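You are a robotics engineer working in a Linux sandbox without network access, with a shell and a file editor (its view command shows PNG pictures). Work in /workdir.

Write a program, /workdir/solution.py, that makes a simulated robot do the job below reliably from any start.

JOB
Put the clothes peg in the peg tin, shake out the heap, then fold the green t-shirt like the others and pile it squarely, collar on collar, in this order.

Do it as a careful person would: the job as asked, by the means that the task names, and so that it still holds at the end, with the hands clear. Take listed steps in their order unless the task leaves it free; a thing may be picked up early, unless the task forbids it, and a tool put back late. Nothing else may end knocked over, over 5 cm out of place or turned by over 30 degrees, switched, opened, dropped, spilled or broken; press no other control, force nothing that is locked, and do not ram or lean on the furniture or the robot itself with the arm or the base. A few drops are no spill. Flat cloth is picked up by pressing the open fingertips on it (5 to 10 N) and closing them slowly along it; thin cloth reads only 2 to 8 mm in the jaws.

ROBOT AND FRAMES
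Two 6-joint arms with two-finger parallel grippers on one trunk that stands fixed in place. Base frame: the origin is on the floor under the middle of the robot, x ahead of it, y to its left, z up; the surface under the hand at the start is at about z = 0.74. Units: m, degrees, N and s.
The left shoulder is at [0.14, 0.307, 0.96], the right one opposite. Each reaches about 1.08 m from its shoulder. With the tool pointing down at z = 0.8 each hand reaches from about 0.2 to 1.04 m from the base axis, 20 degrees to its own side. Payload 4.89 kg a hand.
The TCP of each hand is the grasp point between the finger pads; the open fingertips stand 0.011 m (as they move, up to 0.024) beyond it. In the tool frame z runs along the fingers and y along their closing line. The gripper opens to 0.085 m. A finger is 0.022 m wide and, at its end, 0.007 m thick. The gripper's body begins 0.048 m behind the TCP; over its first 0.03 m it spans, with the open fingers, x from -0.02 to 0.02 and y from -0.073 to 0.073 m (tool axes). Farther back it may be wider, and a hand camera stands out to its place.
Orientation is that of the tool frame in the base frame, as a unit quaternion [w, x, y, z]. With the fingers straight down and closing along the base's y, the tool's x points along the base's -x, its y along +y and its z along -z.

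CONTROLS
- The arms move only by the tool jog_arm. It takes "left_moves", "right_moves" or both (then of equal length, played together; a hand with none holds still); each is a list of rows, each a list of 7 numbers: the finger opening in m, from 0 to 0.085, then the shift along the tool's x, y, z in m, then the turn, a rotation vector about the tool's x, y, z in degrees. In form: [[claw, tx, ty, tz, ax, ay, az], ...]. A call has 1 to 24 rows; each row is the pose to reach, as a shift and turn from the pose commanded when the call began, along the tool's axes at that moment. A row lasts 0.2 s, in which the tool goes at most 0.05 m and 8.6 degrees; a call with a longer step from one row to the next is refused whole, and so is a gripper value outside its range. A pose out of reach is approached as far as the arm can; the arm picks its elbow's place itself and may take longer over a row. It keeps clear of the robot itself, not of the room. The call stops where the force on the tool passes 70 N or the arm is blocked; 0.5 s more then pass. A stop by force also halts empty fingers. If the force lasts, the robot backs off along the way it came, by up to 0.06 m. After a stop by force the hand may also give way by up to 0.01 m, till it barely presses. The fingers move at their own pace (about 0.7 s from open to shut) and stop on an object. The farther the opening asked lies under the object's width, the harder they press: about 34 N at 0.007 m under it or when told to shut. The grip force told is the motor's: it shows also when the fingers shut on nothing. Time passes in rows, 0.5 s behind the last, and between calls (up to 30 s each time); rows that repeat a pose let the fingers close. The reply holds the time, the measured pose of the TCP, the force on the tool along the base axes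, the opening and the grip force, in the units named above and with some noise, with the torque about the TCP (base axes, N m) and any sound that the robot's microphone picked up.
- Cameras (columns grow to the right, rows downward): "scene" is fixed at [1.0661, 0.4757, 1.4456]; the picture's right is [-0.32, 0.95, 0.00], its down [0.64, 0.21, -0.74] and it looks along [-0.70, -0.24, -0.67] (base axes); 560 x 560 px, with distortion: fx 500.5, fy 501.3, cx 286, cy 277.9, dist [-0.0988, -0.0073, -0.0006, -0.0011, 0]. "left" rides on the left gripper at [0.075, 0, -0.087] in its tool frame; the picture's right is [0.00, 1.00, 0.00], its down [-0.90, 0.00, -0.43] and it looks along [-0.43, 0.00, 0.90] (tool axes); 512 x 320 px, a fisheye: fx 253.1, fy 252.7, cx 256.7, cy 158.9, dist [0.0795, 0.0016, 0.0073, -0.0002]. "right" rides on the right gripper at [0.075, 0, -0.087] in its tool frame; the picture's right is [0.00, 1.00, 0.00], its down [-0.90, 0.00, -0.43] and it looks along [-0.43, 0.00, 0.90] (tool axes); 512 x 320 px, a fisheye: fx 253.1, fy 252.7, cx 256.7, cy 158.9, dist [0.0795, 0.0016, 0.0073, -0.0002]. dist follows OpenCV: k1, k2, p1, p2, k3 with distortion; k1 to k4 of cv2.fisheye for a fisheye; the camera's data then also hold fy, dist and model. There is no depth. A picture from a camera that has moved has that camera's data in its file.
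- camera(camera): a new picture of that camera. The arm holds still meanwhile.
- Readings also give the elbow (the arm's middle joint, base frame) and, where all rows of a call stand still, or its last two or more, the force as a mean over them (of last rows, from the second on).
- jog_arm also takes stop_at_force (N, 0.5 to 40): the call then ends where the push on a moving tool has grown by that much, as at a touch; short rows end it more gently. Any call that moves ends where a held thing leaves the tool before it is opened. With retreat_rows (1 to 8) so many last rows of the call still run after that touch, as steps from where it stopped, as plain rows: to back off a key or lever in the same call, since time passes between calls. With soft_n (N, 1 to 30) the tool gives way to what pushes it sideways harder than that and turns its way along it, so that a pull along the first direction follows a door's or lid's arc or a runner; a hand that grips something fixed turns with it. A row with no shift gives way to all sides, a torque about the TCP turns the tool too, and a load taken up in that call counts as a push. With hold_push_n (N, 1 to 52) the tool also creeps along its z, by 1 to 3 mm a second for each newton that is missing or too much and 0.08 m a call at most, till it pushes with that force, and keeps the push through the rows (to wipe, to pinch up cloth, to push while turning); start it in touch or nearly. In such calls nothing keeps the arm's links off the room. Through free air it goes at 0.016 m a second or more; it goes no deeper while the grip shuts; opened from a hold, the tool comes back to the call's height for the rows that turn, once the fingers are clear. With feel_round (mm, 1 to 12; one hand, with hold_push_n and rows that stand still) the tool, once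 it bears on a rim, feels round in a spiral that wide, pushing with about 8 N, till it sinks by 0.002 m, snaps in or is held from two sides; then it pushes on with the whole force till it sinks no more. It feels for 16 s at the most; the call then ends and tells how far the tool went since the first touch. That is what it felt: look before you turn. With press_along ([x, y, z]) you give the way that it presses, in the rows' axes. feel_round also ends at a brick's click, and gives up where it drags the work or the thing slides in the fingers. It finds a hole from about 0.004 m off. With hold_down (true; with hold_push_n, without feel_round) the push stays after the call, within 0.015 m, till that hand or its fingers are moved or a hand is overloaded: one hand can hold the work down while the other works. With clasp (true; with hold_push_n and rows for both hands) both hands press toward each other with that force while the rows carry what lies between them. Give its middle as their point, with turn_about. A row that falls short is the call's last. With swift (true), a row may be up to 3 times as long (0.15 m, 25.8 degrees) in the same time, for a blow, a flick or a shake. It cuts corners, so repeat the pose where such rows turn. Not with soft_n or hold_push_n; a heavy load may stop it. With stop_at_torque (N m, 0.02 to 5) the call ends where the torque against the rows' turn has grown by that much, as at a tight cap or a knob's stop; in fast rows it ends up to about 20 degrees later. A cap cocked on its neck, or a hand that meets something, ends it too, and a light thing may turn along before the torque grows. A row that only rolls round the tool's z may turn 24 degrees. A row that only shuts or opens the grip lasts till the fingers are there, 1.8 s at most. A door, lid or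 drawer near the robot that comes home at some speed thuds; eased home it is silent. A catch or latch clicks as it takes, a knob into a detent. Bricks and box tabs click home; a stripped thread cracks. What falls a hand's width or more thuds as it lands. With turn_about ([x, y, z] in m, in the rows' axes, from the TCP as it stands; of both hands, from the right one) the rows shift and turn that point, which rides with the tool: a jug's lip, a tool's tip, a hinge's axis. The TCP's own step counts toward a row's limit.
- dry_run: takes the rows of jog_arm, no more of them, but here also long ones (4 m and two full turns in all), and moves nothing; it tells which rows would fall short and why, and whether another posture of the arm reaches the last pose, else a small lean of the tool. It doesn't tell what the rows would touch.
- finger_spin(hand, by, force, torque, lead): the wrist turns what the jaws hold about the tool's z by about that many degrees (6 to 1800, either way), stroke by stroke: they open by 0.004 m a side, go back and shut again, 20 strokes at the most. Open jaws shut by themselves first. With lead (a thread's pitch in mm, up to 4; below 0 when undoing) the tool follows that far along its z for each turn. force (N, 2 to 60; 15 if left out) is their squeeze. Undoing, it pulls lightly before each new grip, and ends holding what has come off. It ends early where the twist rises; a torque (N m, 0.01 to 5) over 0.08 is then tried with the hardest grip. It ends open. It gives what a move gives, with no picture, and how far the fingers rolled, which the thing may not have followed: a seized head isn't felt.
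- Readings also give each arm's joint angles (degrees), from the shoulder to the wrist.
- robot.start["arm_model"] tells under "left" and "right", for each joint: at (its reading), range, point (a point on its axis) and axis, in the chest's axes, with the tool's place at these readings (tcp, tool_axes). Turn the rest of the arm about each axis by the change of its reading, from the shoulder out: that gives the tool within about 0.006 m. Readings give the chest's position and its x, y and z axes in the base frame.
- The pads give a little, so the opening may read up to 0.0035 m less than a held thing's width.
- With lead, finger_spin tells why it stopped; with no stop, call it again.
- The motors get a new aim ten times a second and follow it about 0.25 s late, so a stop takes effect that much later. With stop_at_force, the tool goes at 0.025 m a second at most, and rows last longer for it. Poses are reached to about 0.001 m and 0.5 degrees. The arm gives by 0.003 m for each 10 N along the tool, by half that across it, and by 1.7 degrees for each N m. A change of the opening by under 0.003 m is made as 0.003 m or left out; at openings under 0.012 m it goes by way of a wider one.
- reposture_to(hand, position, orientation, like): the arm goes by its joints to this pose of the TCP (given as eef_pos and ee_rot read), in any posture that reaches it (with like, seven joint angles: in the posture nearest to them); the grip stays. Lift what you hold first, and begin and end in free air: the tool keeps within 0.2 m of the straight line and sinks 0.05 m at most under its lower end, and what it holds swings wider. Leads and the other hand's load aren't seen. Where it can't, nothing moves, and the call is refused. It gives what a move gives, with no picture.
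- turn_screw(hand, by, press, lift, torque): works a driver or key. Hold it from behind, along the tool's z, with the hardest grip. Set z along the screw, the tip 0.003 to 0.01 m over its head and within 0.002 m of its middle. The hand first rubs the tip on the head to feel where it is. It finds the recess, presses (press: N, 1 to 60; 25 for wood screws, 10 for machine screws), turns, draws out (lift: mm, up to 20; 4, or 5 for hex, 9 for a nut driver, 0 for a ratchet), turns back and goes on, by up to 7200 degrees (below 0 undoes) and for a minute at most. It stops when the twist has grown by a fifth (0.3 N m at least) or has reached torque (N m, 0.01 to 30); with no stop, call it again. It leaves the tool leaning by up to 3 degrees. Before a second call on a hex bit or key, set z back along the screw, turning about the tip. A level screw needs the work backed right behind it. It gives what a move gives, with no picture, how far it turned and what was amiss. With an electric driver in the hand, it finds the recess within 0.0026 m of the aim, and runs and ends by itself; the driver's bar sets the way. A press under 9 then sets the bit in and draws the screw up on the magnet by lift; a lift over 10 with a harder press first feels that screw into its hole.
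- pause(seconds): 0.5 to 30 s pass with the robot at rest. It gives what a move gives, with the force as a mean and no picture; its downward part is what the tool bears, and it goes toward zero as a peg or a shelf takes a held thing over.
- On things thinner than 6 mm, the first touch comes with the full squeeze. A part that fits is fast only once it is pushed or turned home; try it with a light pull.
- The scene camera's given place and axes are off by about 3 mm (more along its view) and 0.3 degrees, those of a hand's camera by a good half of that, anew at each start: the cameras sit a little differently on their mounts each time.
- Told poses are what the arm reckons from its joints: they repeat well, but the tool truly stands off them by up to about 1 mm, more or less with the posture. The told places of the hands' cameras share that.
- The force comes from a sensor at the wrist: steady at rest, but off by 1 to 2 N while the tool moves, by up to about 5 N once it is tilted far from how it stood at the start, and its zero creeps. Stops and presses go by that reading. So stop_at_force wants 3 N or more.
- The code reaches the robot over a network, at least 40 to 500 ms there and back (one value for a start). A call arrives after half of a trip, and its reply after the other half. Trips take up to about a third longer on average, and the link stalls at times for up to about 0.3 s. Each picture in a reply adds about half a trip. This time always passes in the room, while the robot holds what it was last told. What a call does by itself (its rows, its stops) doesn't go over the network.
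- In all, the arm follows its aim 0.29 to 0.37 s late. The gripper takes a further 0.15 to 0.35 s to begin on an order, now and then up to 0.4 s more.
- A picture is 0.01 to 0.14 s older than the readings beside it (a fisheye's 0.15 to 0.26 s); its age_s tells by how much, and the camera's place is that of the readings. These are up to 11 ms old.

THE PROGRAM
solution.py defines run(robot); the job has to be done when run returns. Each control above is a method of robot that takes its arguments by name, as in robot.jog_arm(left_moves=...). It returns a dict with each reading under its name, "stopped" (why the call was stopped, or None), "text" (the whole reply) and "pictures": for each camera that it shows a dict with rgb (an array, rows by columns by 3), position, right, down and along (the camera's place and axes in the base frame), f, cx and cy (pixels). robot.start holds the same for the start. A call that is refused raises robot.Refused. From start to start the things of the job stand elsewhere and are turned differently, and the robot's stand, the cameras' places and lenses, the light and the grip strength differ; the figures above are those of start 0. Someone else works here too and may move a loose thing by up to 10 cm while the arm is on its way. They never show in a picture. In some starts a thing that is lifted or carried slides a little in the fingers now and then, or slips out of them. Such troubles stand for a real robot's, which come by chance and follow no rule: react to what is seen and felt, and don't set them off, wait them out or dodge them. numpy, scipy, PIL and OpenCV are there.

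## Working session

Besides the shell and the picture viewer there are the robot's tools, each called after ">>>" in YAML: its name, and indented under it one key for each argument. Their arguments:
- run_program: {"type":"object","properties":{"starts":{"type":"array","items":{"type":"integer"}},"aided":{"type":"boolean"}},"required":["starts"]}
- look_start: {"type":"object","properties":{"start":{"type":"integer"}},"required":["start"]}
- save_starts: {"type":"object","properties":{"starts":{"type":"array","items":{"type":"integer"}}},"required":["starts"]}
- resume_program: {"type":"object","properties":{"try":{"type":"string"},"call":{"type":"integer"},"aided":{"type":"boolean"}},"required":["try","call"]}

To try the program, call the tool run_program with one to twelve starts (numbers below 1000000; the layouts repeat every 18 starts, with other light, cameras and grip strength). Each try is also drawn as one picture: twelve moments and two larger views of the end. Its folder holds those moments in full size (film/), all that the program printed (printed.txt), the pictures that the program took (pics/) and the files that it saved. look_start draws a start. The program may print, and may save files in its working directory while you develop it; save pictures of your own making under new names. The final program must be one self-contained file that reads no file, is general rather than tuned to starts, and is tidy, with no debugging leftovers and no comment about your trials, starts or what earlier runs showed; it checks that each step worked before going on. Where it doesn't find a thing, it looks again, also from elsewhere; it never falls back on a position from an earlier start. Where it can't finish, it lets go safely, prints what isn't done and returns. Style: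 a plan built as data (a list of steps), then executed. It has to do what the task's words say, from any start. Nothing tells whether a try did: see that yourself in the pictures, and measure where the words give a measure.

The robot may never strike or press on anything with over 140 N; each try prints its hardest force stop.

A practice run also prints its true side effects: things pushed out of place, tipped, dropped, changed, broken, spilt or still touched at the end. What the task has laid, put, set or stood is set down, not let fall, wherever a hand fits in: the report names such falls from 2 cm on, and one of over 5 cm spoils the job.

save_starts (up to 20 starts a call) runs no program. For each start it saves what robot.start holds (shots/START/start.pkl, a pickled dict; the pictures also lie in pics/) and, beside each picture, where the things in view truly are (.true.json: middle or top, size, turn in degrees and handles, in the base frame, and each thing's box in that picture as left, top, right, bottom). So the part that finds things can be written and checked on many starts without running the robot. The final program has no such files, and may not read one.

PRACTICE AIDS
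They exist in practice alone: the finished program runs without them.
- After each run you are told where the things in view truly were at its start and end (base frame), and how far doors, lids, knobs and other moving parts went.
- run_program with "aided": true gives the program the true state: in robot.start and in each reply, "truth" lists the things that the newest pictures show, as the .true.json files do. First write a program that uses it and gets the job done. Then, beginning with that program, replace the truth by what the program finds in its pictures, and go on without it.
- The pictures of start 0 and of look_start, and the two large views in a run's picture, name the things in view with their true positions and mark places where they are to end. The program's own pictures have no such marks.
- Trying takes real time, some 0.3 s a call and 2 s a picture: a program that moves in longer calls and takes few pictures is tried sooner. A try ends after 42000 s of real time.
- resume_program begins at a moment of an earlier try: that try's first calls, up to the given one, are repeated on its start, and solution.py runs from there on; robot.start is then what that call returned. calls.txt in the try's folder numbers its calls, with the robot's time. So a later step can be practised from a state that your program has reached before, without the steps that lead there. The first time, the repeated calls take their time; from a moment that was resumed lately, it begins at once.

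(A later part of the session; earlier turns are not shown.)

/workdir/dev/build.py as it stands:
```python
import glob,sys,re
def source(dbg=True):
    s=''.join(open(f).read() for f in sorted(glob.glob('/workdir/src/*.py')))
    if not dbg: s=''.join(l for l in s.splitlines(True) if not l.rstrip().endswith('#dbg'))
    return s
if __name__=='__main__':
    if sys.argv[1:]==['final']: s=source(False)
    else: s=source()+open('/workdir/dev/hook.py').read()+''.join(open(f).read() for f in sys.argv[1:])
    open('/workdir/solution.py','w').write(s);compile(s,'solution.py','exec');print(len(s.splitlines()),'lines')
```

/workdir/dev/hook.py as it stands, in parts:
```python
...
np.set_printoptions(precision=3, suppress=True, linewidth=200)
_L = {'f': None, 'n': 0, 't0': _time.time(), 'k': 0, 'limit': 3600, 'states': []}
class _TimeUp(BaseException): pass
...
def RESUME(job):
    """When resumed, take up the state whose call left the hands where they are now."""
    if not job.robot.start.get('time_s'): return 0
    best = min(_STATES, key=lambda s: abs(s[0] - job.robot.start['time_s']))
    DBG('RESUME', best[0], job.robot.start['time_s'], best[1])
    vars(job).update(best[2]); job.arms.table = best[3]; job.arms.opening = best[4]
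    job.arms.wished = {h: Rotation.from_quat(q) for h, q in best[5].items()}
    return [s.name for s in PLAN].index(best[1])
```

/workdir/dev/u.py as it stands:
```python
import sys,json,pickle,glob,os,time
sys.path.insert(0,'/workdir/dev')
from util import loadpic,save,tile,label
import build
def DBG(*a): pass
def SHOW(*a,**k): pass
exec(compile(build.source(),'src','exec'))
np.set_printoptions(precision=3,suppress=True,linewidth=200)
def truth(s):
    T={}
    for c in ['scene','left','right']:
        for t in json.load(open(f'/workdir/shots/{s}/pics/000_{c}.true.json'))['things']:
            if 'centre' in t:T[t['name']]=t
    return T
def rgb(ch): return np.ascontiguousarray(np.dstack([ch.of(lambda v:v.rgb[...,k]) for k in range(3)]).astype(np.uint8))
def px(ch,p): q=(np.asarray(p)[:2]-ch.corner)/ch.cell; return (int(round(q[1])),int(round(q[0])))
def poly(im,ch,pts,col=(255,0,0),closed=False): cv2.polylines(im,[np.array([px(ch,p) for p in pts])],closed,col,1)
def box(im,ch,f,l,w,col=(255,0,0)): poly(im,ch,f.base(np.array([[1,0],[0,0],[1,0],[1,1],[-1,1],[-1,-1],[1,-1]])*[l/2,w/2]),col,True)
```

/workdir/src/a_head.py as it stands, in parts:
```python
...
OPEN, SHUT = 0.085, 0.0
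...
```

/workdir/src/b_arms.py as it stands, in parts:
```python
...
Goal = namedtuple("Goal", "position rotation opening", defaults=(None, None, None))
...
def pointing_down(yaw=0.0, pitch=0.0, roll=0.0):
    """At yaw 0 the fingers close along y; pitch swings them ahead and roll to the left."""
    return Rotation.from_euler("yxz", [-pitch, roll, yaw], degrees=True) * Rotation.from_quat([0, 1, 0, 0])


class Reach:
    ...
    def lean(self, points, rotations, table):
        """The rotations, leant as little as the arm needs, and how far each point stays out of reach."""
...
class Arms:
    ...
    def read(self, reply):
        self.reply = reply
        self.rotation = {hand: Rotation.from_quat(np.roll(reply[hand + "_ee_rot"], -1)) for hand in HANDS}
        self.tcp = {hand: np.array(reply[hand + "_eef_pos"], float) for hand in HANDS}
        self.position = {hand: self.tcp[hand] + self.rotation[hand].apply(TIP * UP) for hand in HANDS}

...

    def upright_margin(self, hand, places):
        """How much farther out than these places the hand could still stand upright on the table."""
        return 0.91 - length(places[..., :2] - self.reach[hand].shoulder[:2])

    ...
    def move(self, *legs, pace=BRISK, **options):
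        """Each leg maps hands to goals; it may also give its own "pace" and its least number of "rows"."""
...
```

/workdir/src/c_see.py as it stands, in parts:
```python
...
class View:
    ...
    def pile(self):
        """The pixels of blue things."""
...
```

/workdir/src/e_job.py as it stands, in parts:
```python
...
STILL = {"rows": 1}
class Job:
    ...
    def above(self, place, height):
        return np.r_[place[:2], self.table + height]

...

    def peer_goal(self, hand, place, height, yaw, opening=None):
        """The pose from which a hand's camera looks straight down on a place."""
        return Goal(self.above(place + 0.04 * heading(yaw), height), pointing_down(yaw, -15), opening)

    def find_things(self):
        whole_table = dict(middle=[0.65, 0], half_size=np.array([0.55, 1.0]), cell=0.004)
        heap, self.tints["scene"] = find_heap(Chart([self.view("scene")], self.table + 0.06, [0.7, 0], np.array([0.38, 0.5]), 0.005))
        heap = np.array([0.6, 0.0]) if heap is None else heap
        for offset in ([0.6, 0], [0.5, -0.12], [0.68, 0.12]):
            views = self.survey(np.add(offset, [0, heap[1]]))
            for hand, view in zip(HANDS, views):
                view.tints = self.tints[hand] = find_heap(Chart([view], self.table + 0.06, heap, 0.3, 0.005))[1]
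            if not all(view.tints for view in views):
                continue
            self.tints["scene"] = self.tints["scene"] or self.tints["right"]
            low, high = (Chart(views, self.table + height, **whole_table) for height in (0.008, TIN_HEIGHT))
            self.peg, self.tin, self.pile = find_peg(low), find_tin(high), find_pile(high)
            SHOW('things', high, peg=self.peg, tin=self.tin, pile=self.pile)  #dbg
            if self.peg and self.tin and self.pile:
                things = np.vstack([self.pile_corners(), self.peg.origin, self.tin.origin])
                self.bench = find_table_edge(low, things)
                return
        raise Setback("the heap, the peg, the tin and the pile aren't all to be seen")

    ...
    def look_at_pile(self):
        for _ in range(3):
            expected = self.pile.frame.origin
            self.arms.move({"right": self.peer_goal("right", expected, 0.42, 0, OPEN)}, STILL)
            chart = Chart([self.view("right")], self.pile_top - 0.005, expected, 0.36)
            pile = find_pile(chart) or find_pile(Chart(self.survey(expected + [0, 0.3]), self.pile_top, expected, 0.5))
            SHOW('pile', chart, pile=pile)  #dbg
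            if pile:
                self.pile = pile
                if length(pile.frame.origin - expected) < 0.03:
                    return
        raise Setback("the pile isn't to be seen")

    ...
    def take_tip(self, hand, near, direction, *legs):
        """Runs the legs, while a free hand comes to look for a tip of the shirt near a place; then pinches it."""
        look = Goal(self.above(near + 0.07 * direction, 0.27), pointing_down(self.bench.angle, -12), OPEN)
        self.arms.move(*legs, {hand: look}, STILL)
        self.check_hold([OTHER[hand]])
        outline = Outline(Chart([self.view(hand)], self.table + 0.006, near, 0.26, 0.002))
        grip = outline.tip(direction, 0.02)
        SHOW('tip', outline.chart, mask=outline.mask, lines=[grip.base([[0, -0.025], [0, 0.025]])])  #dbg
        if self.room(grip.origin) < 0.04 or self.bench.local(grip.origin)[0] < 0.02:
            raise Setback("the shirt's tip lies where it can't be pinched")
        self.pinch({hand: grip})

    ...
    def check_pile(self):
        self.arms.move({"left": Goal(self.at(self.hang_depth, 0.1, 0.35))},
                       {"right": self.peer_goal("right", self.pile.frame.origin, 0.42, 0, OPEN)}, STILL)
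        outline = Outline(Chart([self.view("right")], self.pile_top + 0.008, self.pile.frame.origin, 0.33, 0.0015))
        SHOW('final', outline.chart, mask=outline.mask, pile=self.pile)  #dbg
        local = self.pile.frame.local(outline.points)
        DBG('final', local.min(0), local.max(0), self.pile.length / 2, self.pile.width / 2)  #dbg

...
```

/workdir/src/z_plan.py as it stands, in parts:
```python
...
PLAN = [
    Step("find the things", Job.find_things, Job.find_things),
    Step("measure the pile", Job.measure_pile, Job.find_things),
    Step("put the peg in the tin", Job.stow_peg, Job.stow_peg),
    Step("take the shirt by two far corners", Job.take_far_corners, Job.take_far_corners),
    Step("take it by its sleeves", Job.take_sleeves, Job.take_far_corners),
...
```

```bash
cd /workdir && python3 - <<'E'
import re
p='src/b_arms.py';s=open(p).read()
s=s.replace('''    def upright_margin(self''','''    def must_lean(self, hand, goal):
        leant = self.reach[hand].lean(goal.position[None], goal.rotation, self.table)[0]
        return (leant * goal.rotation.inv()).magnitude()[0] > 0.01

    def upright_margin(self''')
open(p,'w').write(s)
p='src/e_job.py';s=open(p).read()
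old=s[s.index('    def peer_goal'):s.index('    def find_things')]
s=s.replace(old,'''    def peer_goal(self, hand, place, height, ahead=0.04):
        """The pose from which a hand's camera looks on a place as steeply as the arm's reach allows."""
        for pitch in range(-15, 25, 3):
            shift = ahead - height * np.tan(np.radians(pitch + 15))
            goal = Goal(self.above(place + [shift, 0], height), pointing_down(0, pitch), OPEN)
            if not self.arms.must_lean(hand, goal):
                break
        return goal

''')
s=s.replace('self.peer_goal("right", expected, 0.42, 0, OPEN)','self.peer_goal("right", expected, 0.42)')
s=s.replace('self.peer_goal("right", self.pile.frame.origin, 0.42, 0, OPEN)','self.peer_goal("right", self.pile.frame.origin, 0.42)')
s=s.replace('''        look = Goal(self.above(near + 0.07 * direction, 0.27), pointing_down(self.bench.angle, -12), OPEN)
        self.arms.move(*legs, {hand: look}, STILL)
''','''        self.arms.move(*legs, {hand: self.peer_goal(hand, near + [0, 0.07 * direction[1]], 0.27, 0)}, STILL)
''')
open(p,'w').write(s)
E
python3 dev/build.py && for P in 1 -1; do P=$P timeout 500 python3 dev/fake.py 3 0 2>&1 | tail -30; done; grep -n "flat\|print area\|half place" /tmp/fk/log.txt | cut -c1-200
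```

```text
1233 lines
Done: the peg is in its tin and the green t-shirt lies folded on the pile.
# 3
 61[   4|131.4] REACH left row 21 [ 1.02 -0.06  1.15] 0.820 90 -33
 63[   4|135.5] REACH left row 0 [ 1.02 -0.06  1.12] 0.816 90 -33 REACH left row 1 [ 1.02 -0.06  1.1 ] 0.813 90 -33
Done: the peg is in its tin and the green t-shirt lies folded on the pile.
# 0
 55[   3|119.8] REACH left row 4 [1.11 0.25 0.78] 0.814 90 -36 REACH left row 5 [1.12 0.25 0.78] 0.827 90 -36 REACH left row 6
Done: the peg is in its tin and the green t-shirt lies folded on the pile.
# 3
 55[   3|119.0] REACH left row 5 [1.13 0.31 0.78] 0.825 90 -33 REACH left row 6 [1.13 0.31 0.79] 0.819 90 -33 REACH left row 7
 64[   4|139.8] REACH right row 4 [1.03 0.02 0.78] 0.819 90 -117 REACH right row 5 [1.04 0.03 0.78] 0.836 90 -116 REACH right 
Done: the peg is in its tin and the green t-shirt lies folded on the pile.
# 0
 55[   3|119.8] REACH left row 4 [1.11 0.25 0.78] 0.814 90 -36 REACH left row 5 [1.12 0.25 0.78] 0.827 90 -36 REACH left row 6
55:print area 0.0 0.0 0.0
73:print area 50.1875 46.5625 42.875
74:   show s10_flat
75:flat 0.3787 True Body(Frame([0.98378, 0.02814],-189.662),0.50122,-0.33786,0.74213,0.09564)
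88:print area 45.875 42.1875 39.125
89:   show s11_flat
90:flat 0.3649 True Body(Frame([1.02224, 0.02177],-189.689),0.50062,0.00586,0.68312,0.00421)
92:half place -1 0.0472 [0.39 0.1 ] 65.0 [ 0 10 12  1] [0.039 0.04  0.041 0.06 ]
```

```bash
cd /workdir && sed -i "s/'limit': 3600/'limit': 4200/" dev/hook.py && python3 dev/build.py
```

```text
1233 lines
```

>>> run_program:
  starts: [0,1,3,6,8,14]
  aided: true

```text
start 0: the program ran to its end; ended at 380 s after 153 calls; force stops 0; side effects: work tee is still touched; picture: runs/009_start0/film.png
truly, at the start (base frame, m): clothes peg middle [0.515, 0.351, 0.746], turned -100.0 degrees; peg tin top [0.633, 0.462, 0.744], turned -83.0 degrees; green work t-shirt middle [0.624, 0.057, 0.795], its own corners (two of the hem, then the upper outer ends) [[0.548, 0.106, 0.742], [0.584, 0.081, 0.742], [0.543, 0.027, 0.758], [0.54, 0.044, 0.741]], the middle of its top edge [0.641, 0.046, 0.837], 10% lying open; peg tin middle [0.633, 0.462, 0.76], turned -83.0 degrees
truly, at the end (base frame, m): clothes peg middle [0.634, 0.461, 0.75], turned -41.0 degrees; peg tin top [0.633, 0.462, 0.744], turned -83.0 degrees; green work t-shirt middle [0.58, 0.24, 0.892], its own corners (two of the hem, then the upper outer ends) [[0.536, 0.021, 0.742], [0.489, 0.223, 0.75], [0.594, 0.344, 1.255], [0.572, 0.107, 0.741]], the middle of its top edge [0.592, 0.368, 0.904], 17% lying open; folded blue t-shirt middle [0.492, -0.382, 0.77], turned 173.0 degrees; folded red t-shirt middle [0.491, -0.389, 0.749], turned 172.0 degrees
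Setback in 'shake it out and spread it': a move was cut short: stopped in row 7 (left hand): the arm was blocked (forearm on something outside); the commanded pose is now the measured one
Setback in 'shake it out and spread it': what the hands hold isn't the hem

start 1: the program ran to its end; ended at 373 s after 162 calls; force stops 0; side effects: work tee is still touched; picture: runs/009_start1/film.png
truly, at the start (base frame, m): clothes peg middle [0.281, 0.218, 0.737], turned 88.0 degrees; peg tin top [0.367, 0.318, 0.735], turned -93.0 degrees; green work t-shirt middle [0.497, 0.005, 0.786], its own corners (two of the hem, then the upper outer ends) [[0.583, -0.021, 0.733], [0.542, -0.007, 0.733], [0.566, 0.056, 0.749], [0.574, 0.041, 0.732]], the middle of its top edge [0.478, 0.011, 0.827], 10% lying open; peg tin middle [0.367, 0.318, 0.751], turned -93.0 degrees; grey work shorts middle [0.691, 0.509, 0.771], its own corners (two of the hem, then the upper outer ends) [[0.657, 0.452, 0.738], [0.762, 0.423, 0.738], [0.744, 0.611, 0.738], [0.625, 0.531, 0.738]], the middle of its top edge [0.599, 0.59, 0.737], 20% lying open; small laundry basket middle [0.693, 0.51, 0.776], turned -85.0 degrees
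truly, at the end (base frame, m): clothes peg middle [0.369, 0.315, 0.741], turned 129.0 degrees; peg tin top [0.367, 0.318, 0.735], turned -93.0 degrees; green work t-shirt middle [0.503, -0.034, 1.151], its own corners (two of the hem, then the upper outer ends) [[0.494, 0.083, 0.944], [0.463, 0.354, 1.345], [0.477, 0.039, 0.879], [0.537, -0.355, 1.275]], the middle of its top edge [0.515, -0.268, 1.088], 21% lying open
Setback in 'lay out its hem': a move was cut short: stopped in row 11 (left hand): the held thing left the tool; the commanded pose is now the measured one
Setback in 'lay out its hem': a move was cut short: stopped in row 8 (left hand): the held thing left the tool; the commanded pose is now the measured one

start 3: the program ran to its end; ended at 382 s after 187 calls; force stops 0; side effects: work tee is still touched; picture: runs/009_start3/film.png
truly, at the start (base frame, m): clothes peg middle [0.687, 0.372, 0.738], turned 142.0 degrees; peg tin top [0.747, 0.513, 0.736], turned -77.0 degrees; green work t-shirt middle [0.798, 0.104, 0.786], its own corners (two of the hem, then the upper outer ends) [[0.873, 0.054, 0.733], [0.837, 0.079, 0.733], [0.879, 0.133, 0.749], [0.882, 0.116, 0.733]], the middle of its top edge [0.781, 0.115, 0.828], 10% lying open; folded blue t-shirt middle [0.627, -0.332, 0.761], turned 171.0 degrees; folded red t-shirt middle [0.624, -0.339, 0.741], turned 169.0 degrees
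truly, at the end (base frame, m): clothes peg middle [0.749, 0.512, 0.742], turned 151.0 degrees; peg tin top [0.747, 0.513, 0.736], turned -77.0 degrees; green work t-shirt middle [0.703, 0.255, 0.866], its own corners (two of the hem, then the upper outer ends) [[0.753, 0.424, 0.818], [0.754, 0.383, 1.279], [0.735, 0.314, 0.738], [0.624, 0.066, 0.733]], the middle of its top edge [0.719, 0.08, 0.733], 21% lying open; folded red t-shirt middle [0.624, -0.339, 0.741], turned 169.0 degrees; folded blue t-shirt middle [0.627, -0.332, 0.761], turned 171.0 degrees
Setback in 'put the peg in the tin': the peg isn't between the fingers
Setback in 'lay out its hem': a move was cut short: stopped in row 8 (left hand): the held thing left the tool; the commanded pose is now the measured one
Setback in 'shake it out and spread it': what the hands hold isn't the hem
Setback in 'shake it out and spread it': what the hands hold isn't the hem

start 6: the program ran to its end; ended at 365 s after 155 calls; force stops 0; side effects: work tee is still touched; picture: runs/009_start6/film.png
truly, at the start (base frame, m): clothes peg middle [0.409, 0.261, 0.741], turned 61.0 degrees; peg tin top [0.459, 0.405, 0.739], turned -74.0 degrees; green work t-shirt middle [0.524, 0.016, 0.789], its own corners (two of the hem, then the upper outer ends) [[0.442, 0.056, 0.736], [0.481, 0.036, 0.736], [0.447, -0.023, 0.752], [0.442, -0.006, 0.736]], the middle of its top edge [0.542, 0.007, 0.831], 10% lying open; peg tin middle [0.459, 0.405, 0.755], turned -74.0 degrees; grey work shorts middle [0.812, 0.473, 0.774], its own corners (two of the hem, then the upper outer ends) [[0.768, 0.422, 0.741], [0.867, 0.376, 0.741], [0.88, 0.565, 0.741], [0.749, 0.504, 0.741]], the middle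 of its top edge [0.733, 0.567, 0.741], 20% lying open; small laundry basket middle [0.814, 0.473, 0.78], turned -94.0 degrees
truly, at the end (base frame, m): clothes peg middle [0.457, 0.415, 0.745], turned 156.0 degrees; peg tin top [0.457, 0.421, 0.739], turned -66.0 degrees; green work t-shirt middle [0.467, 0.029, 1.109], its own corners (two of the hem, then the upper outer ends) [[0.508, -0.203, 1.464], [0.536, 0.232, 1.465], [0.435, 0.259, 0.915], [0.438, -0.22, 0.905]], the middle of its top edge [0.448, 0.031, 0.797], 17% lying open
Setback in 'take it by its sleeves': the shirt has slipped out of the fingers
Setback in 'lay out its hem': the shirt has slipped out of the fingers

start 8: the program ran to its end; ended at 379 s after 147 calls; force stops 0; side effects: work tee is still touched; picture: runs/009_start8/film.png
truly, at the start (base frame, m): clothes peg middle [0.527, 0.295, 0.754], turned 35.0 degrees; peg tin top [0.601, 0.399, 0.752], turned -134.0 degrees; green work t-shirt middle [0.61, 0.006, 0.788], its own corners (two of the hem, then the upper outer ends) [[0.501, 0.026, 0.75], [0.628, 0.03, 0.749], [0.497, -0.07, 0.751], [0.549, 0.089, 0.749]], the middle of its top edge [0.716, -0.054, 0.751], 12% lying open; peg tin middle [0.601, 0.399, 0.768], turned -134.0 degrees; folded blue t-shirt middle [0.462, -0.43, 0.777], turned 163.0 degrees
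truly, at the end (base frame, m): clothes peg middle [0.596, 0.396, 0.758], turned 0.0 degrees; peg tin top [0.601, 0.399, 0.752], turned -134.0 degrees; green work t-shirt middle [0.343, -0.374, 1.179], its own corners (two of the hem, then the upper outer ends) [[0.287, -0.52, 0.979], [0.292, -0.512, 1.248], [0.308, -0.395, 1.14], [0.337, -0.426, 0.885]], the middle of its top edge [0.311, -0.548, 1.243], 7% lying open
Setback in 'take the shirt by two far corners': no shirt is seen to hang from the hand
Setback in 'take the shirt by two far corners': the shirt doesn't come to hang at its full length

start 14: the program ran to its end; ended at 386 s after 173 calls; force stops 0; side effects: work tee is still touched; picture: runs/009_start14/film.png
truly, at the start (base frame, m): clothes peg middle [0.33, -0.065, 0.744], turned -134.0 degrees; peg tin top [0.316, 0.079, 0.742], turned -84.0 degrees; green work t-shirt middle [0.507, -0.274, 0.792], its own corners (two of the hem, then the upper outer ends) [[0.419, -0.251, 0.74], [0.461, -0.263, 0.739], [0.438, -0.327, 0.756], [0.43, -0.312, 0.739]], the middle of its top edge [0.526, -0.279, 0.834], 10% lying open; grey work shorts middle [0.702, 0.229, 0.778], its own corners (two of the hem, then the upper outer ends) [[0.669, 0.171, 0.744], [0.774, 0.145, 0.744], [0.751, 0.332, 0.744], [0.634, 0.248, 0.744]], the middle of its top edge [0.607, 0.307, 0.744], 20% lying open; small laundry basket middle [0.704, 0.229, 0.783], turned -83.0 degrees; peg tin middle [0.316, 0.079, 0.758], turned -84.0 degrees
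truly, at the end (base frame, m): clothes peg middle [0.317, 0.077, 0.748], turned -39.0 degrees; peg tin top [0.316, 0.079, 0.742], turned -84.0 degrees; green work t-shirt middle [0.445, -0.258, 1.153], its own corners (two of the hem, then the upper outer ends) [[0.553, -0.457, 1.468], [0.486, -0.062, 1.438], [0.429, -0.041, 0.951], [0.469, -0.478, 0.954]], the middle of its top edge [0.423, -0.265, 0.842], 16% lying open
Setback in 'put the peg in the tin': the peg isn't between the fingers
Setback in 'shake it out and spread it': what the hands hold isn't the hem
```

```bash
cd /workdir; for s in 0 1 3 6 8 14; do echo "#### $s"; grep -E "^(== STEP|SETBACK|hang|width|apex|flat|hem grips|TIME|red in)" runs/009_start$s/log.txt | cut -c1-150 | sed 's/== STEP //' | tr '\n' ';' ; echo; done
```

```text
#### 0
find the things after call 0;measure the pile after call 4;put the peg in the tin after call 11;red in tin 0.0 [-0.07  -0.012  0.011  0.032];red in tin 6.6825 [-0.017  0.019  0.079  0.429];take the shirt by two far corners after call 31;hang 0.44;hang 0.61;hang 0.745;take it by its sleeves after call 55;width 0.7878;apex [0.38  0.079] False;lay out its hem after call 65;width 0.6679;shake it out and spread it after call 70;flat 0.2434 False Body(Frame([0.91947, 0.04803],-187.165),0.47164,0.02297,0.51315,0.00802);hem grips {'left':Frame([0.92679, 0.25127],32.658),'right':Frame([0.86139, -0.15729],-51.684)} 0.4138;width 0.4311;flat 0.2871 False Body(Frame([0.41241, 0.12657],-10.913),0.46428,0.00146,0.64474,0.00909);hem grips {'left':Frame([0.48224, 0.32642],121.754),'right':Frame([0.40457, -0.08604],-141.815)} 0.4197;width 0.4178;SETBACK a move was cut short: stopped in row 7 (left hand): the arm was blocked (forearm on something outside); the commanded pose is now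 the measured;take the shirt by two far corners after call 92;hang 0.53;hang 0.735;take it by its sleeves after call 111;width 0.7479;apex [0.312 0.072] False;lay out its hem after call 121;width 0.6363;shake it out and spread it after call 126;flat 0.2028 False Body(Frame([0.84477, 0.02555],-191.439),0.43588,0.15304,0.47498,0.06853);hem grips {'left':Frame([0.87941, 0.20545],24.371),'right':Frame([0.7483, -0.10747],-53.627)} 0.3393;width 0.3351;SETBACK what the hands hold isn't the hem;take the shirt by two far corners after call 137;hang 0.415;hang 0.77;TIME UP;
#### 1
find the things after call 0;measure the pile after call 4;put the peg in the tin after call 12;red in tin 0.4275 [-0.571 -0.374 -0.29  -0.237];red in tin 8.0325 [-0.503 -0.309 -0.195  0.262];take the shirt by two far corners after call 34;hang 0.435;hang 0.69;hang 0.71;hang 0.72;hang 0.755;take it by its sleeves after call 72;width 0.7763;apex [ 0.179 -0.164] False;lay out its hem after call 82;SETBACK a move was cut short: stopped in row 11 (left hand): the held thing left the tool; the commanded pose is now the measured one;take the shirt by two far corners after call 87;hang 0.635;hang 0.745;take it by its sleeves after call 106;width 0.7585;apex [ 0.153 -0.151] False;lay out its hem after call 116;SETBACK a move was cut short: stopped in row 8 (left hand): the held thing left the tool; the commanded pose is now the measured one;take the shirt by two far corners after call 121;hang 0.57;hang 0.705;hang 0.715;hang 0.715;hang 0.74;take it by its sleeves after call 161;TIME UP;
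#### 3
find the things after call 0;measure the pile after call 4;put the peg in the tin after call 12;red in tin 0.0 [-0.27  -0.184 -0.151 -0.127];SETBACK the peg isn't between the fingers;put the peg in the tin after call 25;red in tin 0.0 [-0.286 -0.199 -0.166 -0.142];red in tin 8.0775 [-0.235 -0.155 -0.096  0.369];take the shirt by two far corners after call 48;hang 0.505;hang 0.73;take it by its sleeves after call 65;width 0.7456;apex [ 0.308 -0.011] True;lay out its hem after call 75;SETBACK a move was cut short: stopped in row 8 (left hand): the held thing left the tool; the commanded pose is now the measured one;take the shirt by two far corners after call 80;hang 0.53;hang 0.695;hang 0.76;take it by its sleeves after call 106;width 0.7661;apex [0.299 0.11 ] False;lay out its hem after call 116;width 0.6457;shake it out and spread it after call 121;flat 0.0896 False None;hem grips {'left':Frame([0.78839, 0.38197],16.101),'right':Frame([0.63767, -0.11696],-81.420)} 0.5212;width 0.6811;SETBACK what the hands hold isn't the hem;take the shirt by two far corners after call 132;hang 0.755;take it by its sleeves after call 142;width 0.7624;apex [ 0.194 -0.007] False;lay out its hem after call 152;width 0.6784;shake it out and spread it after call 157;flat 0.1039 True None;hem grips {'left':Frame([0.70578, 0.4248],44.204),'right':Frame([0.62346, -0.10196],-60.336)} 0.5332;width 0.6327;SETBACK what the hands hold isn't the hem;take the shirt by two far corners after call 168;hang 0.47;hang 0.775;take it by its sleeves after call 187;TIME UP;
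#### 6
find the things after call 0;measure the pile after call 4;put the peg in the tin after call 11;red in tin 0.0 [-0.283 -0.173 -0.138 -0.113];red in tin 8.775 [-0.23  -0.13  -0.067  0.488];take the shirt by two far corners after call 31;hang 0.465;hang 0.75;take it by its sleeves after call 48;width 0.7342;SETBACK the shirt has slipped out of the fingers;take the shirt by two far corners after call 57;hang 0.425;hang 0.64;hang 0.66;hang 0.755;take it by its sleeves after call 90;width 0.775;apex [0.27  0.084] False;lay out its hem after call 100;SETBACK the shirt has slipped out of the fingers;take the shirt by two far corners after call 106;hang 0.43;hang 0.72;hang 0.77;take it by its sleeves after call 132;width 0.8064;apex [ 0.381 -0.115] False;lay out its hem after call 142;width 0.7049;shake it out and spread it after call 147;flat 0.246 False Body(Frame([0.87932, -0.01719],-184.325),0.46392,-0.05911,0.51812,0.00816);hem grips {'left':Frame([0.86014, 0.19254],39.467),'right':Frame([0.84805, -0.22526],-49.876)} 0.418;width 0.4383;TIME UP;
#### 8
find the things after call 0;measure the pile after call 4;put the peg in the tin after call 11;red in tin 0.0 [-0.062 -0.02   0.013  0.031];red in tin 9.36 [-0.037  0.013  0.079  0.614];take the shirt by two far corners after call 31;SETBACK no shirt is seen to hang from the hand;take the shirt by two far corners after call 41;hang 0.435;hang 0.7;hang 0.715;hang 0.725;hang 0.715;SETBACK the shirt doesn't come to hang at its full length;take the shirt by two far corners after call 83;hang 0.46;hang 0.745;take it by its sleeves after call 103;width 0.7617;apex [ 0.267 -0.116] False;lay out its hem after call 113;width 0.6575;shake it out and spread it after call 118;flat 0.2512 True Body(Frame([0.92162, -0.09503],-198.073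),0.46723,-0.05458,0.54319,0.00876);hem grips {'left':Frame([0.94668, 0.11785],29.227),'right':Frame([0.84033, -0.27935],-56.470)} 0.4112;width 0.4092;flat 0.3221 True Body(Frame([1.04389, -0.09922],-195.740),0.46873,-0.02496,0.67932,0.01436);fold it in half after call 131;fold its sides under and pile it after call 137;TIME UP;
#### 14
find the things after call 0;measure the pile after call 4;put the peg in the tin after call 11;red in tin 0.0 [-0.281 -0.163 -0.124 -0.1  ];SETBACK the peg isn't between the fingers;put the peg in the tin after call 24;red in tin 0.0 [-0.277 -0.172 -0.135 -0.111];red in tin 8.9775 [-0.244 -0.122 -0.032  0.436];take the shirt by two far corners after call 47;hang 0.495;hang 0.65;hang 0.68;hang 0.63;hang 0.755;take it by its sleeves after call 85;width 0.6652;apex [0.304 0.138] False;lay out its hem after call 95;width 0.6286;shake it out and spread it after call 100;flat 0.2211 False Body(Frame([0.73048, -0.22015],-176.602),0.54626,-0.06617,0.40383,0.07404);hem grips {'left':Frame([0.68867, 0.02422],50.107),'right':Frame([0.77133, -0.45171],-30.479)} 0.4831;width 0.5378;SETBACK what the hands hold isn't the hem;take the shirt by two far corners after call 111;hang 0.385;hang 0.775;take it by its sleeves after call 130;width 0.7595;apex [0.337 0.067] False;lay out its hem after call 140;width 0.6342;shake it out and spread it after call 145;flat 0.2314 False Body(Frame([0.81888, -0.27649],-180.301),0.45254,0.02489,0.52004,0.02146);hem grips {'left':Frame([0.79501, -0.0631],47.753),'right':Frame([0.78404, -0.48246],-45.634)} 0.4195;width 0.4183;flat 0.2684 False Body(Frame([0.29042, -0.29419],5.902),0.43038,0.01749,0.66131,0.00546);hem grips {'left':Frame([0.3022, -0.09822],131.801),'right':Frame([0.33924, -0.49348],-107.830)} 0.397;width 0.4138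;flat 0.2931 True Body(Frame([1.03228, -0.20262],-171.189),0.45618,0.06531,0.63662,0.02992);hem grips {'left':Frame([1.00511, -0.01613],54.733),'right':Frame([1.05847, -0.40464],-33.610)} 0.3922;width 0.3958;TIME UP;
```

View /workdir/runs/009_start0/film.png

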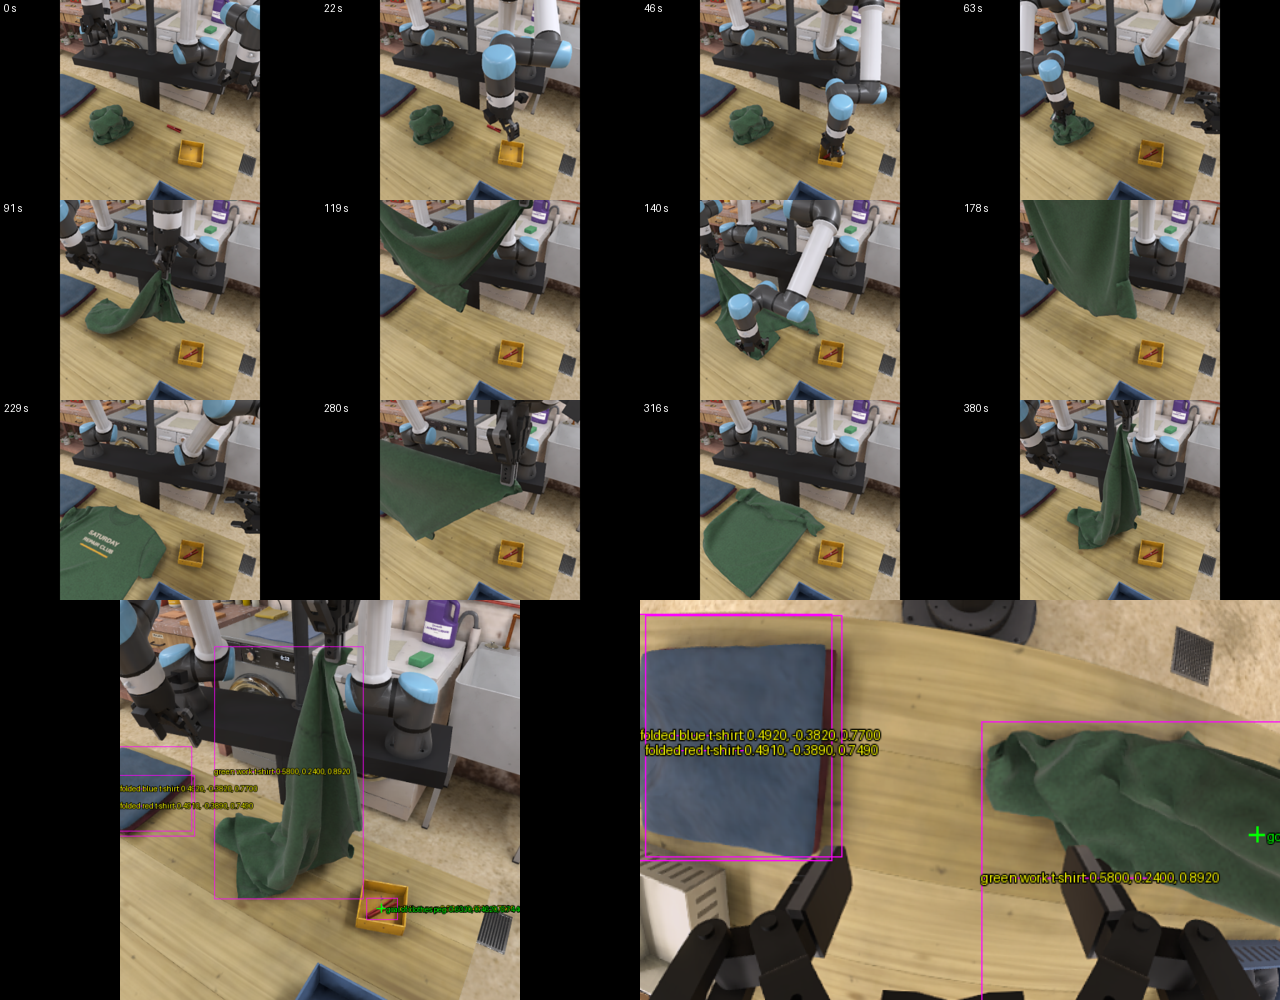

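```bash
cd /workdir && cat dev/mont.py; ls runs/009_start8/ runs/009_start8/film | tr '\n' ' '; python3 dev/mont.py 5 312 250 runs/009_start{0,3,6,8,14}/s*_flat.png runs/009_start8/s*_half.png
```

```text
import sys,glob,cv2,numpy as np,os
def mont(files,out,cols=3,w=512,h=320):
    ims=[]
    for f in files:
        im=cv2.imread(f); s=min(w/im.shape[1],h/im.shape[0])
        im=cv2.resize(im,None,fx=s,fy=s,interpolation=cv2.INTER_AREA if s<1 else cv2.INTER_CUBIC)
        c=np.zeros((h,w,3),np.uint8); c[:im.shape[0],:im.shape[1]]=im[:h,:w]
        lab=f.replace('runs/','').replace('pics/','').replace('.png','').replace('.jpg','')
        cv2.putText(c,lab,(3,14),0,0.45,(0,0,0),3);cv2.putText(c,lab,(3,14),0,0.45,(255,255,255),1)
        ims.append(c)
    while len(ims)%cols: ims.append(np.zeros((h,w,3),np.uint8))
    cv2.imwrite(out,np.vstack([np.hstack(ims[i:i+cols]) for i in range(0,len(ims),cols)]))
if __name__=='__main__':
    mont(sys.argv[4:],'/workdir/dev/v.png',int(sys.argv[1]),int(sys.argv[2]),int(sys.argv[3]))
runs/009_start8/: calls.txt film film.png log.txt pics printed.txt s01_things.png s02_pile.png s03_pile.png s04_tin.png s05_peg.png s06_peg.png s07_tin.png s08_tin.png s09_heap.png s10_heap.png s11_tip.png s12_tip.png s13_tip.png s14_tip.png s15_tip.png s16_heap.png s17_tip.png s18_tip.png s19_apex.png s20_tip.png s21_flat.png s22_flat.png s23_pile.png s24_half.png solution.py states.txt truth.txt  runs/009_start8/film: 00_0s.png 01_20s.png 02_37s.png 03_68s.png 04_91s.png 05_115s.png 06_147s.png 07_175s.png 08_222s.png 09_261s.png 10_312s.png 11_379s.png 
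```

View /workdir/dev/v.png

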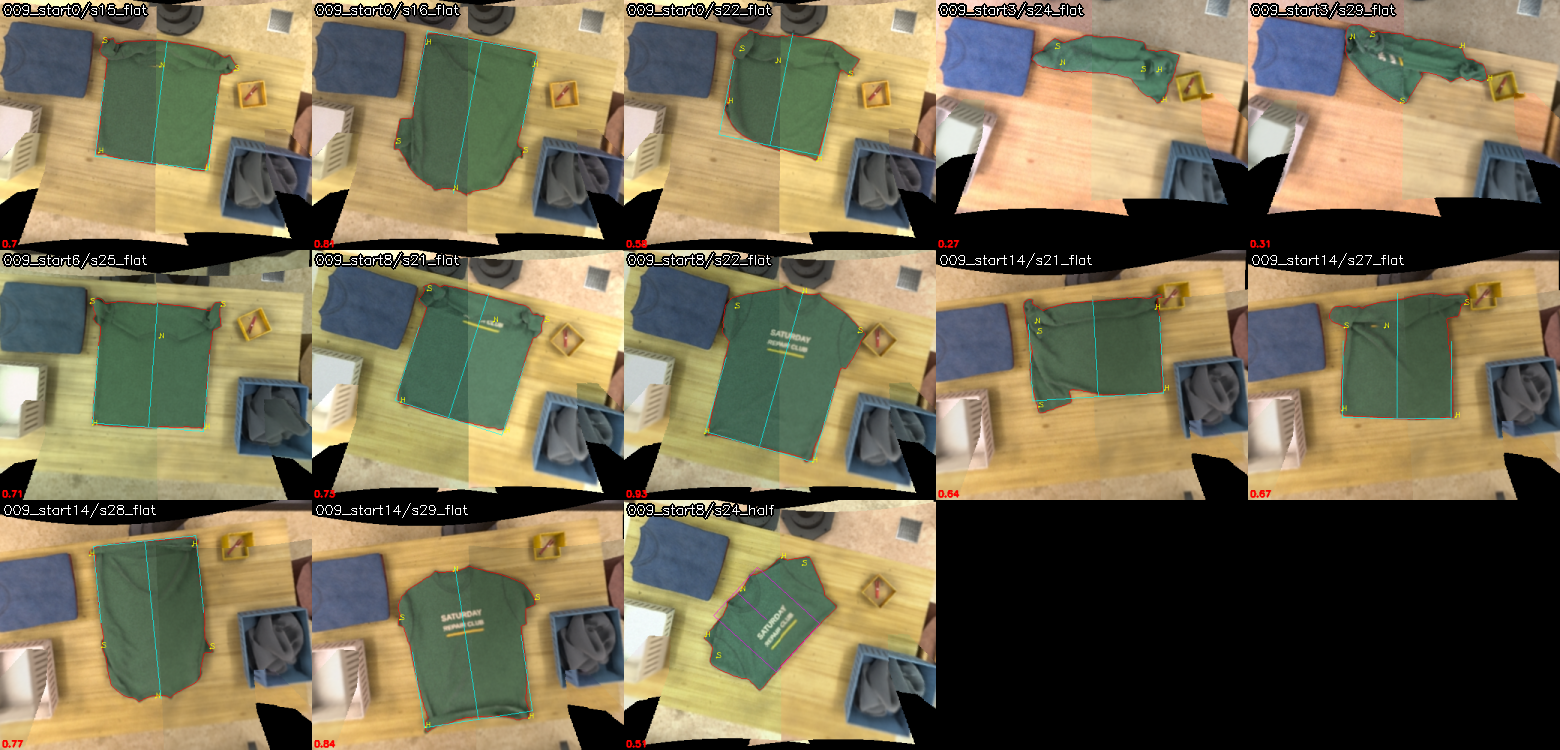

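```bash
cd /workdir && sed -n '/fold it in half/,$p' runs/009_start8/log.txt | cut -c1-230; ls runs/009_start8/pics | tail -12 | tr '\n' ' '; python3 dev/mont.py 3 520 416 runs/009_start8/s22_flat.png runs/009_start8/s24_half.png runs/009_start14/s29_flat.png $(ls runs/009_start8/pics/*scene.png | tail -2) runs/009_start8/film/11_379s.png
```

```text
== STEP fold it in half after call 131
half place -1 0.0461 [0.45 0.08] 60.0 [12  0 25 10] [0.038 0.038 0.047 0.055]
132[3757|332.5] 9 sw l:[0.789 0.191 0.778] F[0 0 0] g50.4 r:[ 0.685 -0.218  0.779] F[1 1 0] g50.0 
133[3792|336.4] 10 ho l:[0.789 0.191 0.774] F[0 0 8] g4.8 r:[ 0.686 -0.218  0.774] F[2 1 8] g4.1 
134[3866|342.8] 22  l:[ 0.376 -0.119  1.171] F[0 0 0] g4.3 r:[ 0.679 -0.414  1.167] F[ 0  1 -1] g4.1 
135[3872|  0.0] pic scene [[0.711,-0.422,0.828],[0.409,-0.081,0.834],[0.351,-0.079,0.917],[0.685,-0.438,0.925]] [0.511,-0.265,0.811] 0.1 1.162
136[3947|348.1] 15  l:[0.679 0.197 0.787] F[-1  0  0] g4.3 r:[ 0.974 -0.097  0.785] F[-1  0  0] g4.1 
137[3995|351.8] 13  l:[0.707 0.225 0.937] F[0 0 0] g85.3 r:[ 1.001 -0.072  0.934] F[ 0  0 -1] g85.3 
== STEP fold its sides under and pile it after call 137
138[3996|353.5] 3 sw l:[0.602 0.281 1.171] F[ 0  0 -1] g85.3 
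139[3998|356.6] 9 sw r:[ 0.507 -0.429  1.19 ] F[1 1 0] g85.3 
140[3999|  0.0] pic right [[0.787,-0.322,0.751],[0.46,-0.006,0.75],[0.49,0.082,0.751],[0.876,-0.276,0.751]] [0.597,-0.176,0.75] 0.51 0.781
   show s23_pile Pile(Frame([0.46083, -0.42799],253.901),0.35251,0.26992)
141[4001|359.4] 4 sw l:[0.585 0.209 1.322] F[-1 -1 -1] g85.3 r:[ 0.586 -0.231  1.321] F[0 0 0] g85.3 
142[4002|  0.0] pic left [[0.787,-0.322,0.751],[0.46,-0.006,0.75],[0.49,0.082,0.751],[0.876,-0.276,0.751]] [0.597,-0.176,0.75] 0.51 0.781
143[4003|  0.0] pic right [[0.787,-0.322,0.751],[0.46,-0.006,0.75],[0.49,0.082,0.751],[0.876,-0.276,0.751]] [0.597,-0.176,0.75] 0.51 0.781
   show s24_half Pile(Frame([0.7172, -0.06697],227.863),0.35037,0.26992)
half 0.3504 [-0.246  0.23 ] -0.0325 -0.0122 0.006
144[4018|364.9] 10 sw l:[0.718 0.136 0.777] F[0 0 0] g50.4 r:[ 0.55  -0.049  0.778] F[0 1 0] g49.6 
145[4088|368.6] 10 ho l:[0.717 0.136 0.776] F[0 0 8] g8.0 r:[ 0.55  -0.049  0.776] F[1 0 9] g7.1 
146[4196|375.4] 24  l:[ 0.477 -0.16   1.366] F[ 0 -1  0] g7.1 r:[ 0.391 -0.393  1.367] F[ 0  1 -1] g7.1 
147[4255|378.6] 6  l:[ 0.372 -0.241  1.365] F[ 0 -1  0] g7.1 r:[ 0.308 -0.488  1.366] F[1 2 0] g7.1 
TIME UP
END
163_left.json 163_left.png 165_right.json 165_right.png 169_scene.json 169_scene.png 174_right.json 174_right.png 176_left.json 176_left.png 177_right.json 177_right.png 
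```

View /workdir/dev/v.png

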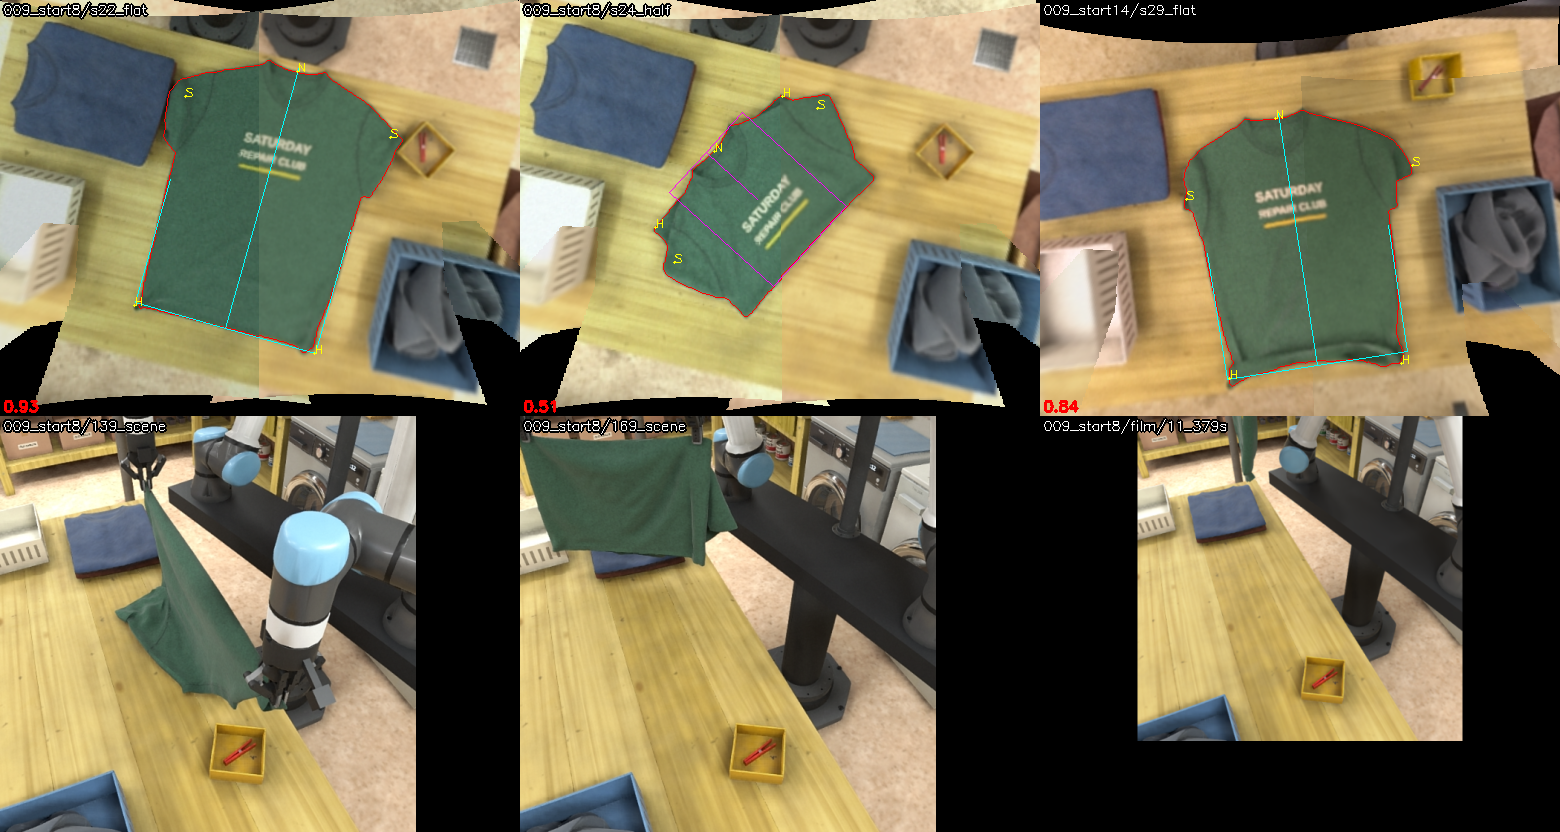

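```bash
cd /workdir && head -3 runs/009_start8/calls.txt | cut -c1-200; sed -n 130,139p runs/009_start8/calls.txt | cut -c1-120; tail -1 runs/009_start8/states.txt
```

```text
1 0.3 s camera
2 2.8 s jog_arm
3 3.3 s camera
130 328.1 s camera
131 328.8 s camera
132 332.5 s jog_arm
133 336.4 s jog_arm
134 342.8 s jog_arm
135 343.3 s camera
136 348.1 s jog_arm
137 351.8 s jog_arm
138 353.5 s jog_arm
139 356.6 s jog_arm
137	fold its sides under and pile it	{'bench':Frame([0.37621, 0.08002],-14.000),'lane':0.58328,'pile':Pile(Frame([0.46084, -0.42825],253.905),0.35251,0.26926),'pile_top':0.78718,'tin':Frame([0.598, 0.396],45.000),'peg':Frame([0.52781, 0.29477],36.870),'tints':{'scene':Tints(0.32492,-0.19042,-0.12822),'left':Tints(0.30500,-0.21592,-0.14985),'right':Tints(0.35850,-0.19298,-0.04592)},'span':0.74500,'hem_side':1,'body':Body(Frame([1.04389, -0.09922],-195.740),0.46873,-0.02496,0.67932,0.01436),'half':Frame([0.8322, 0.04878],226.000)}	0.74779	{'left':0.08500,'right':0.08500}	{'left':np.array([0.38746, 0.92189, 0.0, 0.0]),'right':np.array([-0.92189, 0.38746, 0.0, 0.0])}
```

```bash
cd /workdir && cat > dev/res.py <<'E'
"""python3 dev/res.py 009_start8:137 ... [extra.py]: debug build that can be resumed at these step starts."""
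import sys,os
out=[];extra=[]
for a in sys.argv[1:]:
    if a.endswith('.py'): extra.append(a);continue
    t,c,*name=a.split(':');c=int(c)
    calls={int(l.split()[0]):float(l.split()[1]) for l in open(f'/workdir/runs/{t}/calls.txt') if l.split()[0].isdigit()}
    S=[l.rstrip('\n').split('\t') for l in open(f'/workdir/runs/{t}/states.txt')]
    s=[x for x in S if int(x[0])<=c][-1]
    out.append(f"({calls[c]},{(name[0] if name else s[1])!r},{s[2]},{s[3]},{s[4]},{s[5]},{c})");print(t,c,calls[c],s[0],s[1])
open('/tmp/states.py','w').write('_STATES=['+',\n'.join(out)+']\n')
os.system('python3 /workdir/dev/build.py /tmp/states.py '+' '.join(extra))
E
python3 - <<'E'
p='/workdir/dev/hook.py';s=open(p).read()
s=s.replace("    vars(job).update(best[2]);","    _L['n'] = best[6]; vars(job).update(best[2]);")
s=s.replace("return [s.name for s in PLAN].index(best[1])","return [best[1] in s.name for s in PLAN].index(True)")
open(p,'w').write(s)
E
grep -n "STEP" runs/009_start6/log.txt | tail -2; python3 dev/res.py 009_start8:137 009_start6:147
```

```text
201:== STEP lay out its hem after call 142
208:== STEP shake it out and spread it after call 147
1235 lines
009_start8 137 351.8 137 fold its sides under and pile it
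009_start6 147 345.9 147 shake it out and spread it
```

```bash
cd /workdir && python3 dev/mont.py 8 195 195 runs/009_start{0,1,3,6,8,14}/s*_apex.png $(for f in runs/009_start{0,1,3,6,8,14}/s*_apex.png; do n=$(basename $f | cut -c2-3); printf "%s/s%02d_tip.png " $(dirname $f) $((10#$n+1)); done) && python3 dev/mont.py 6 260 260 $(for f in runs/009_start{0,1,3,6,8,14}/s*_apex.png; do n=$(basename $f | cut -c2-3); printf "%s %s/s%02d_tip.png " $f $(dirname $f) $((10#$n+1)); done)
```

```text
(no output)
```

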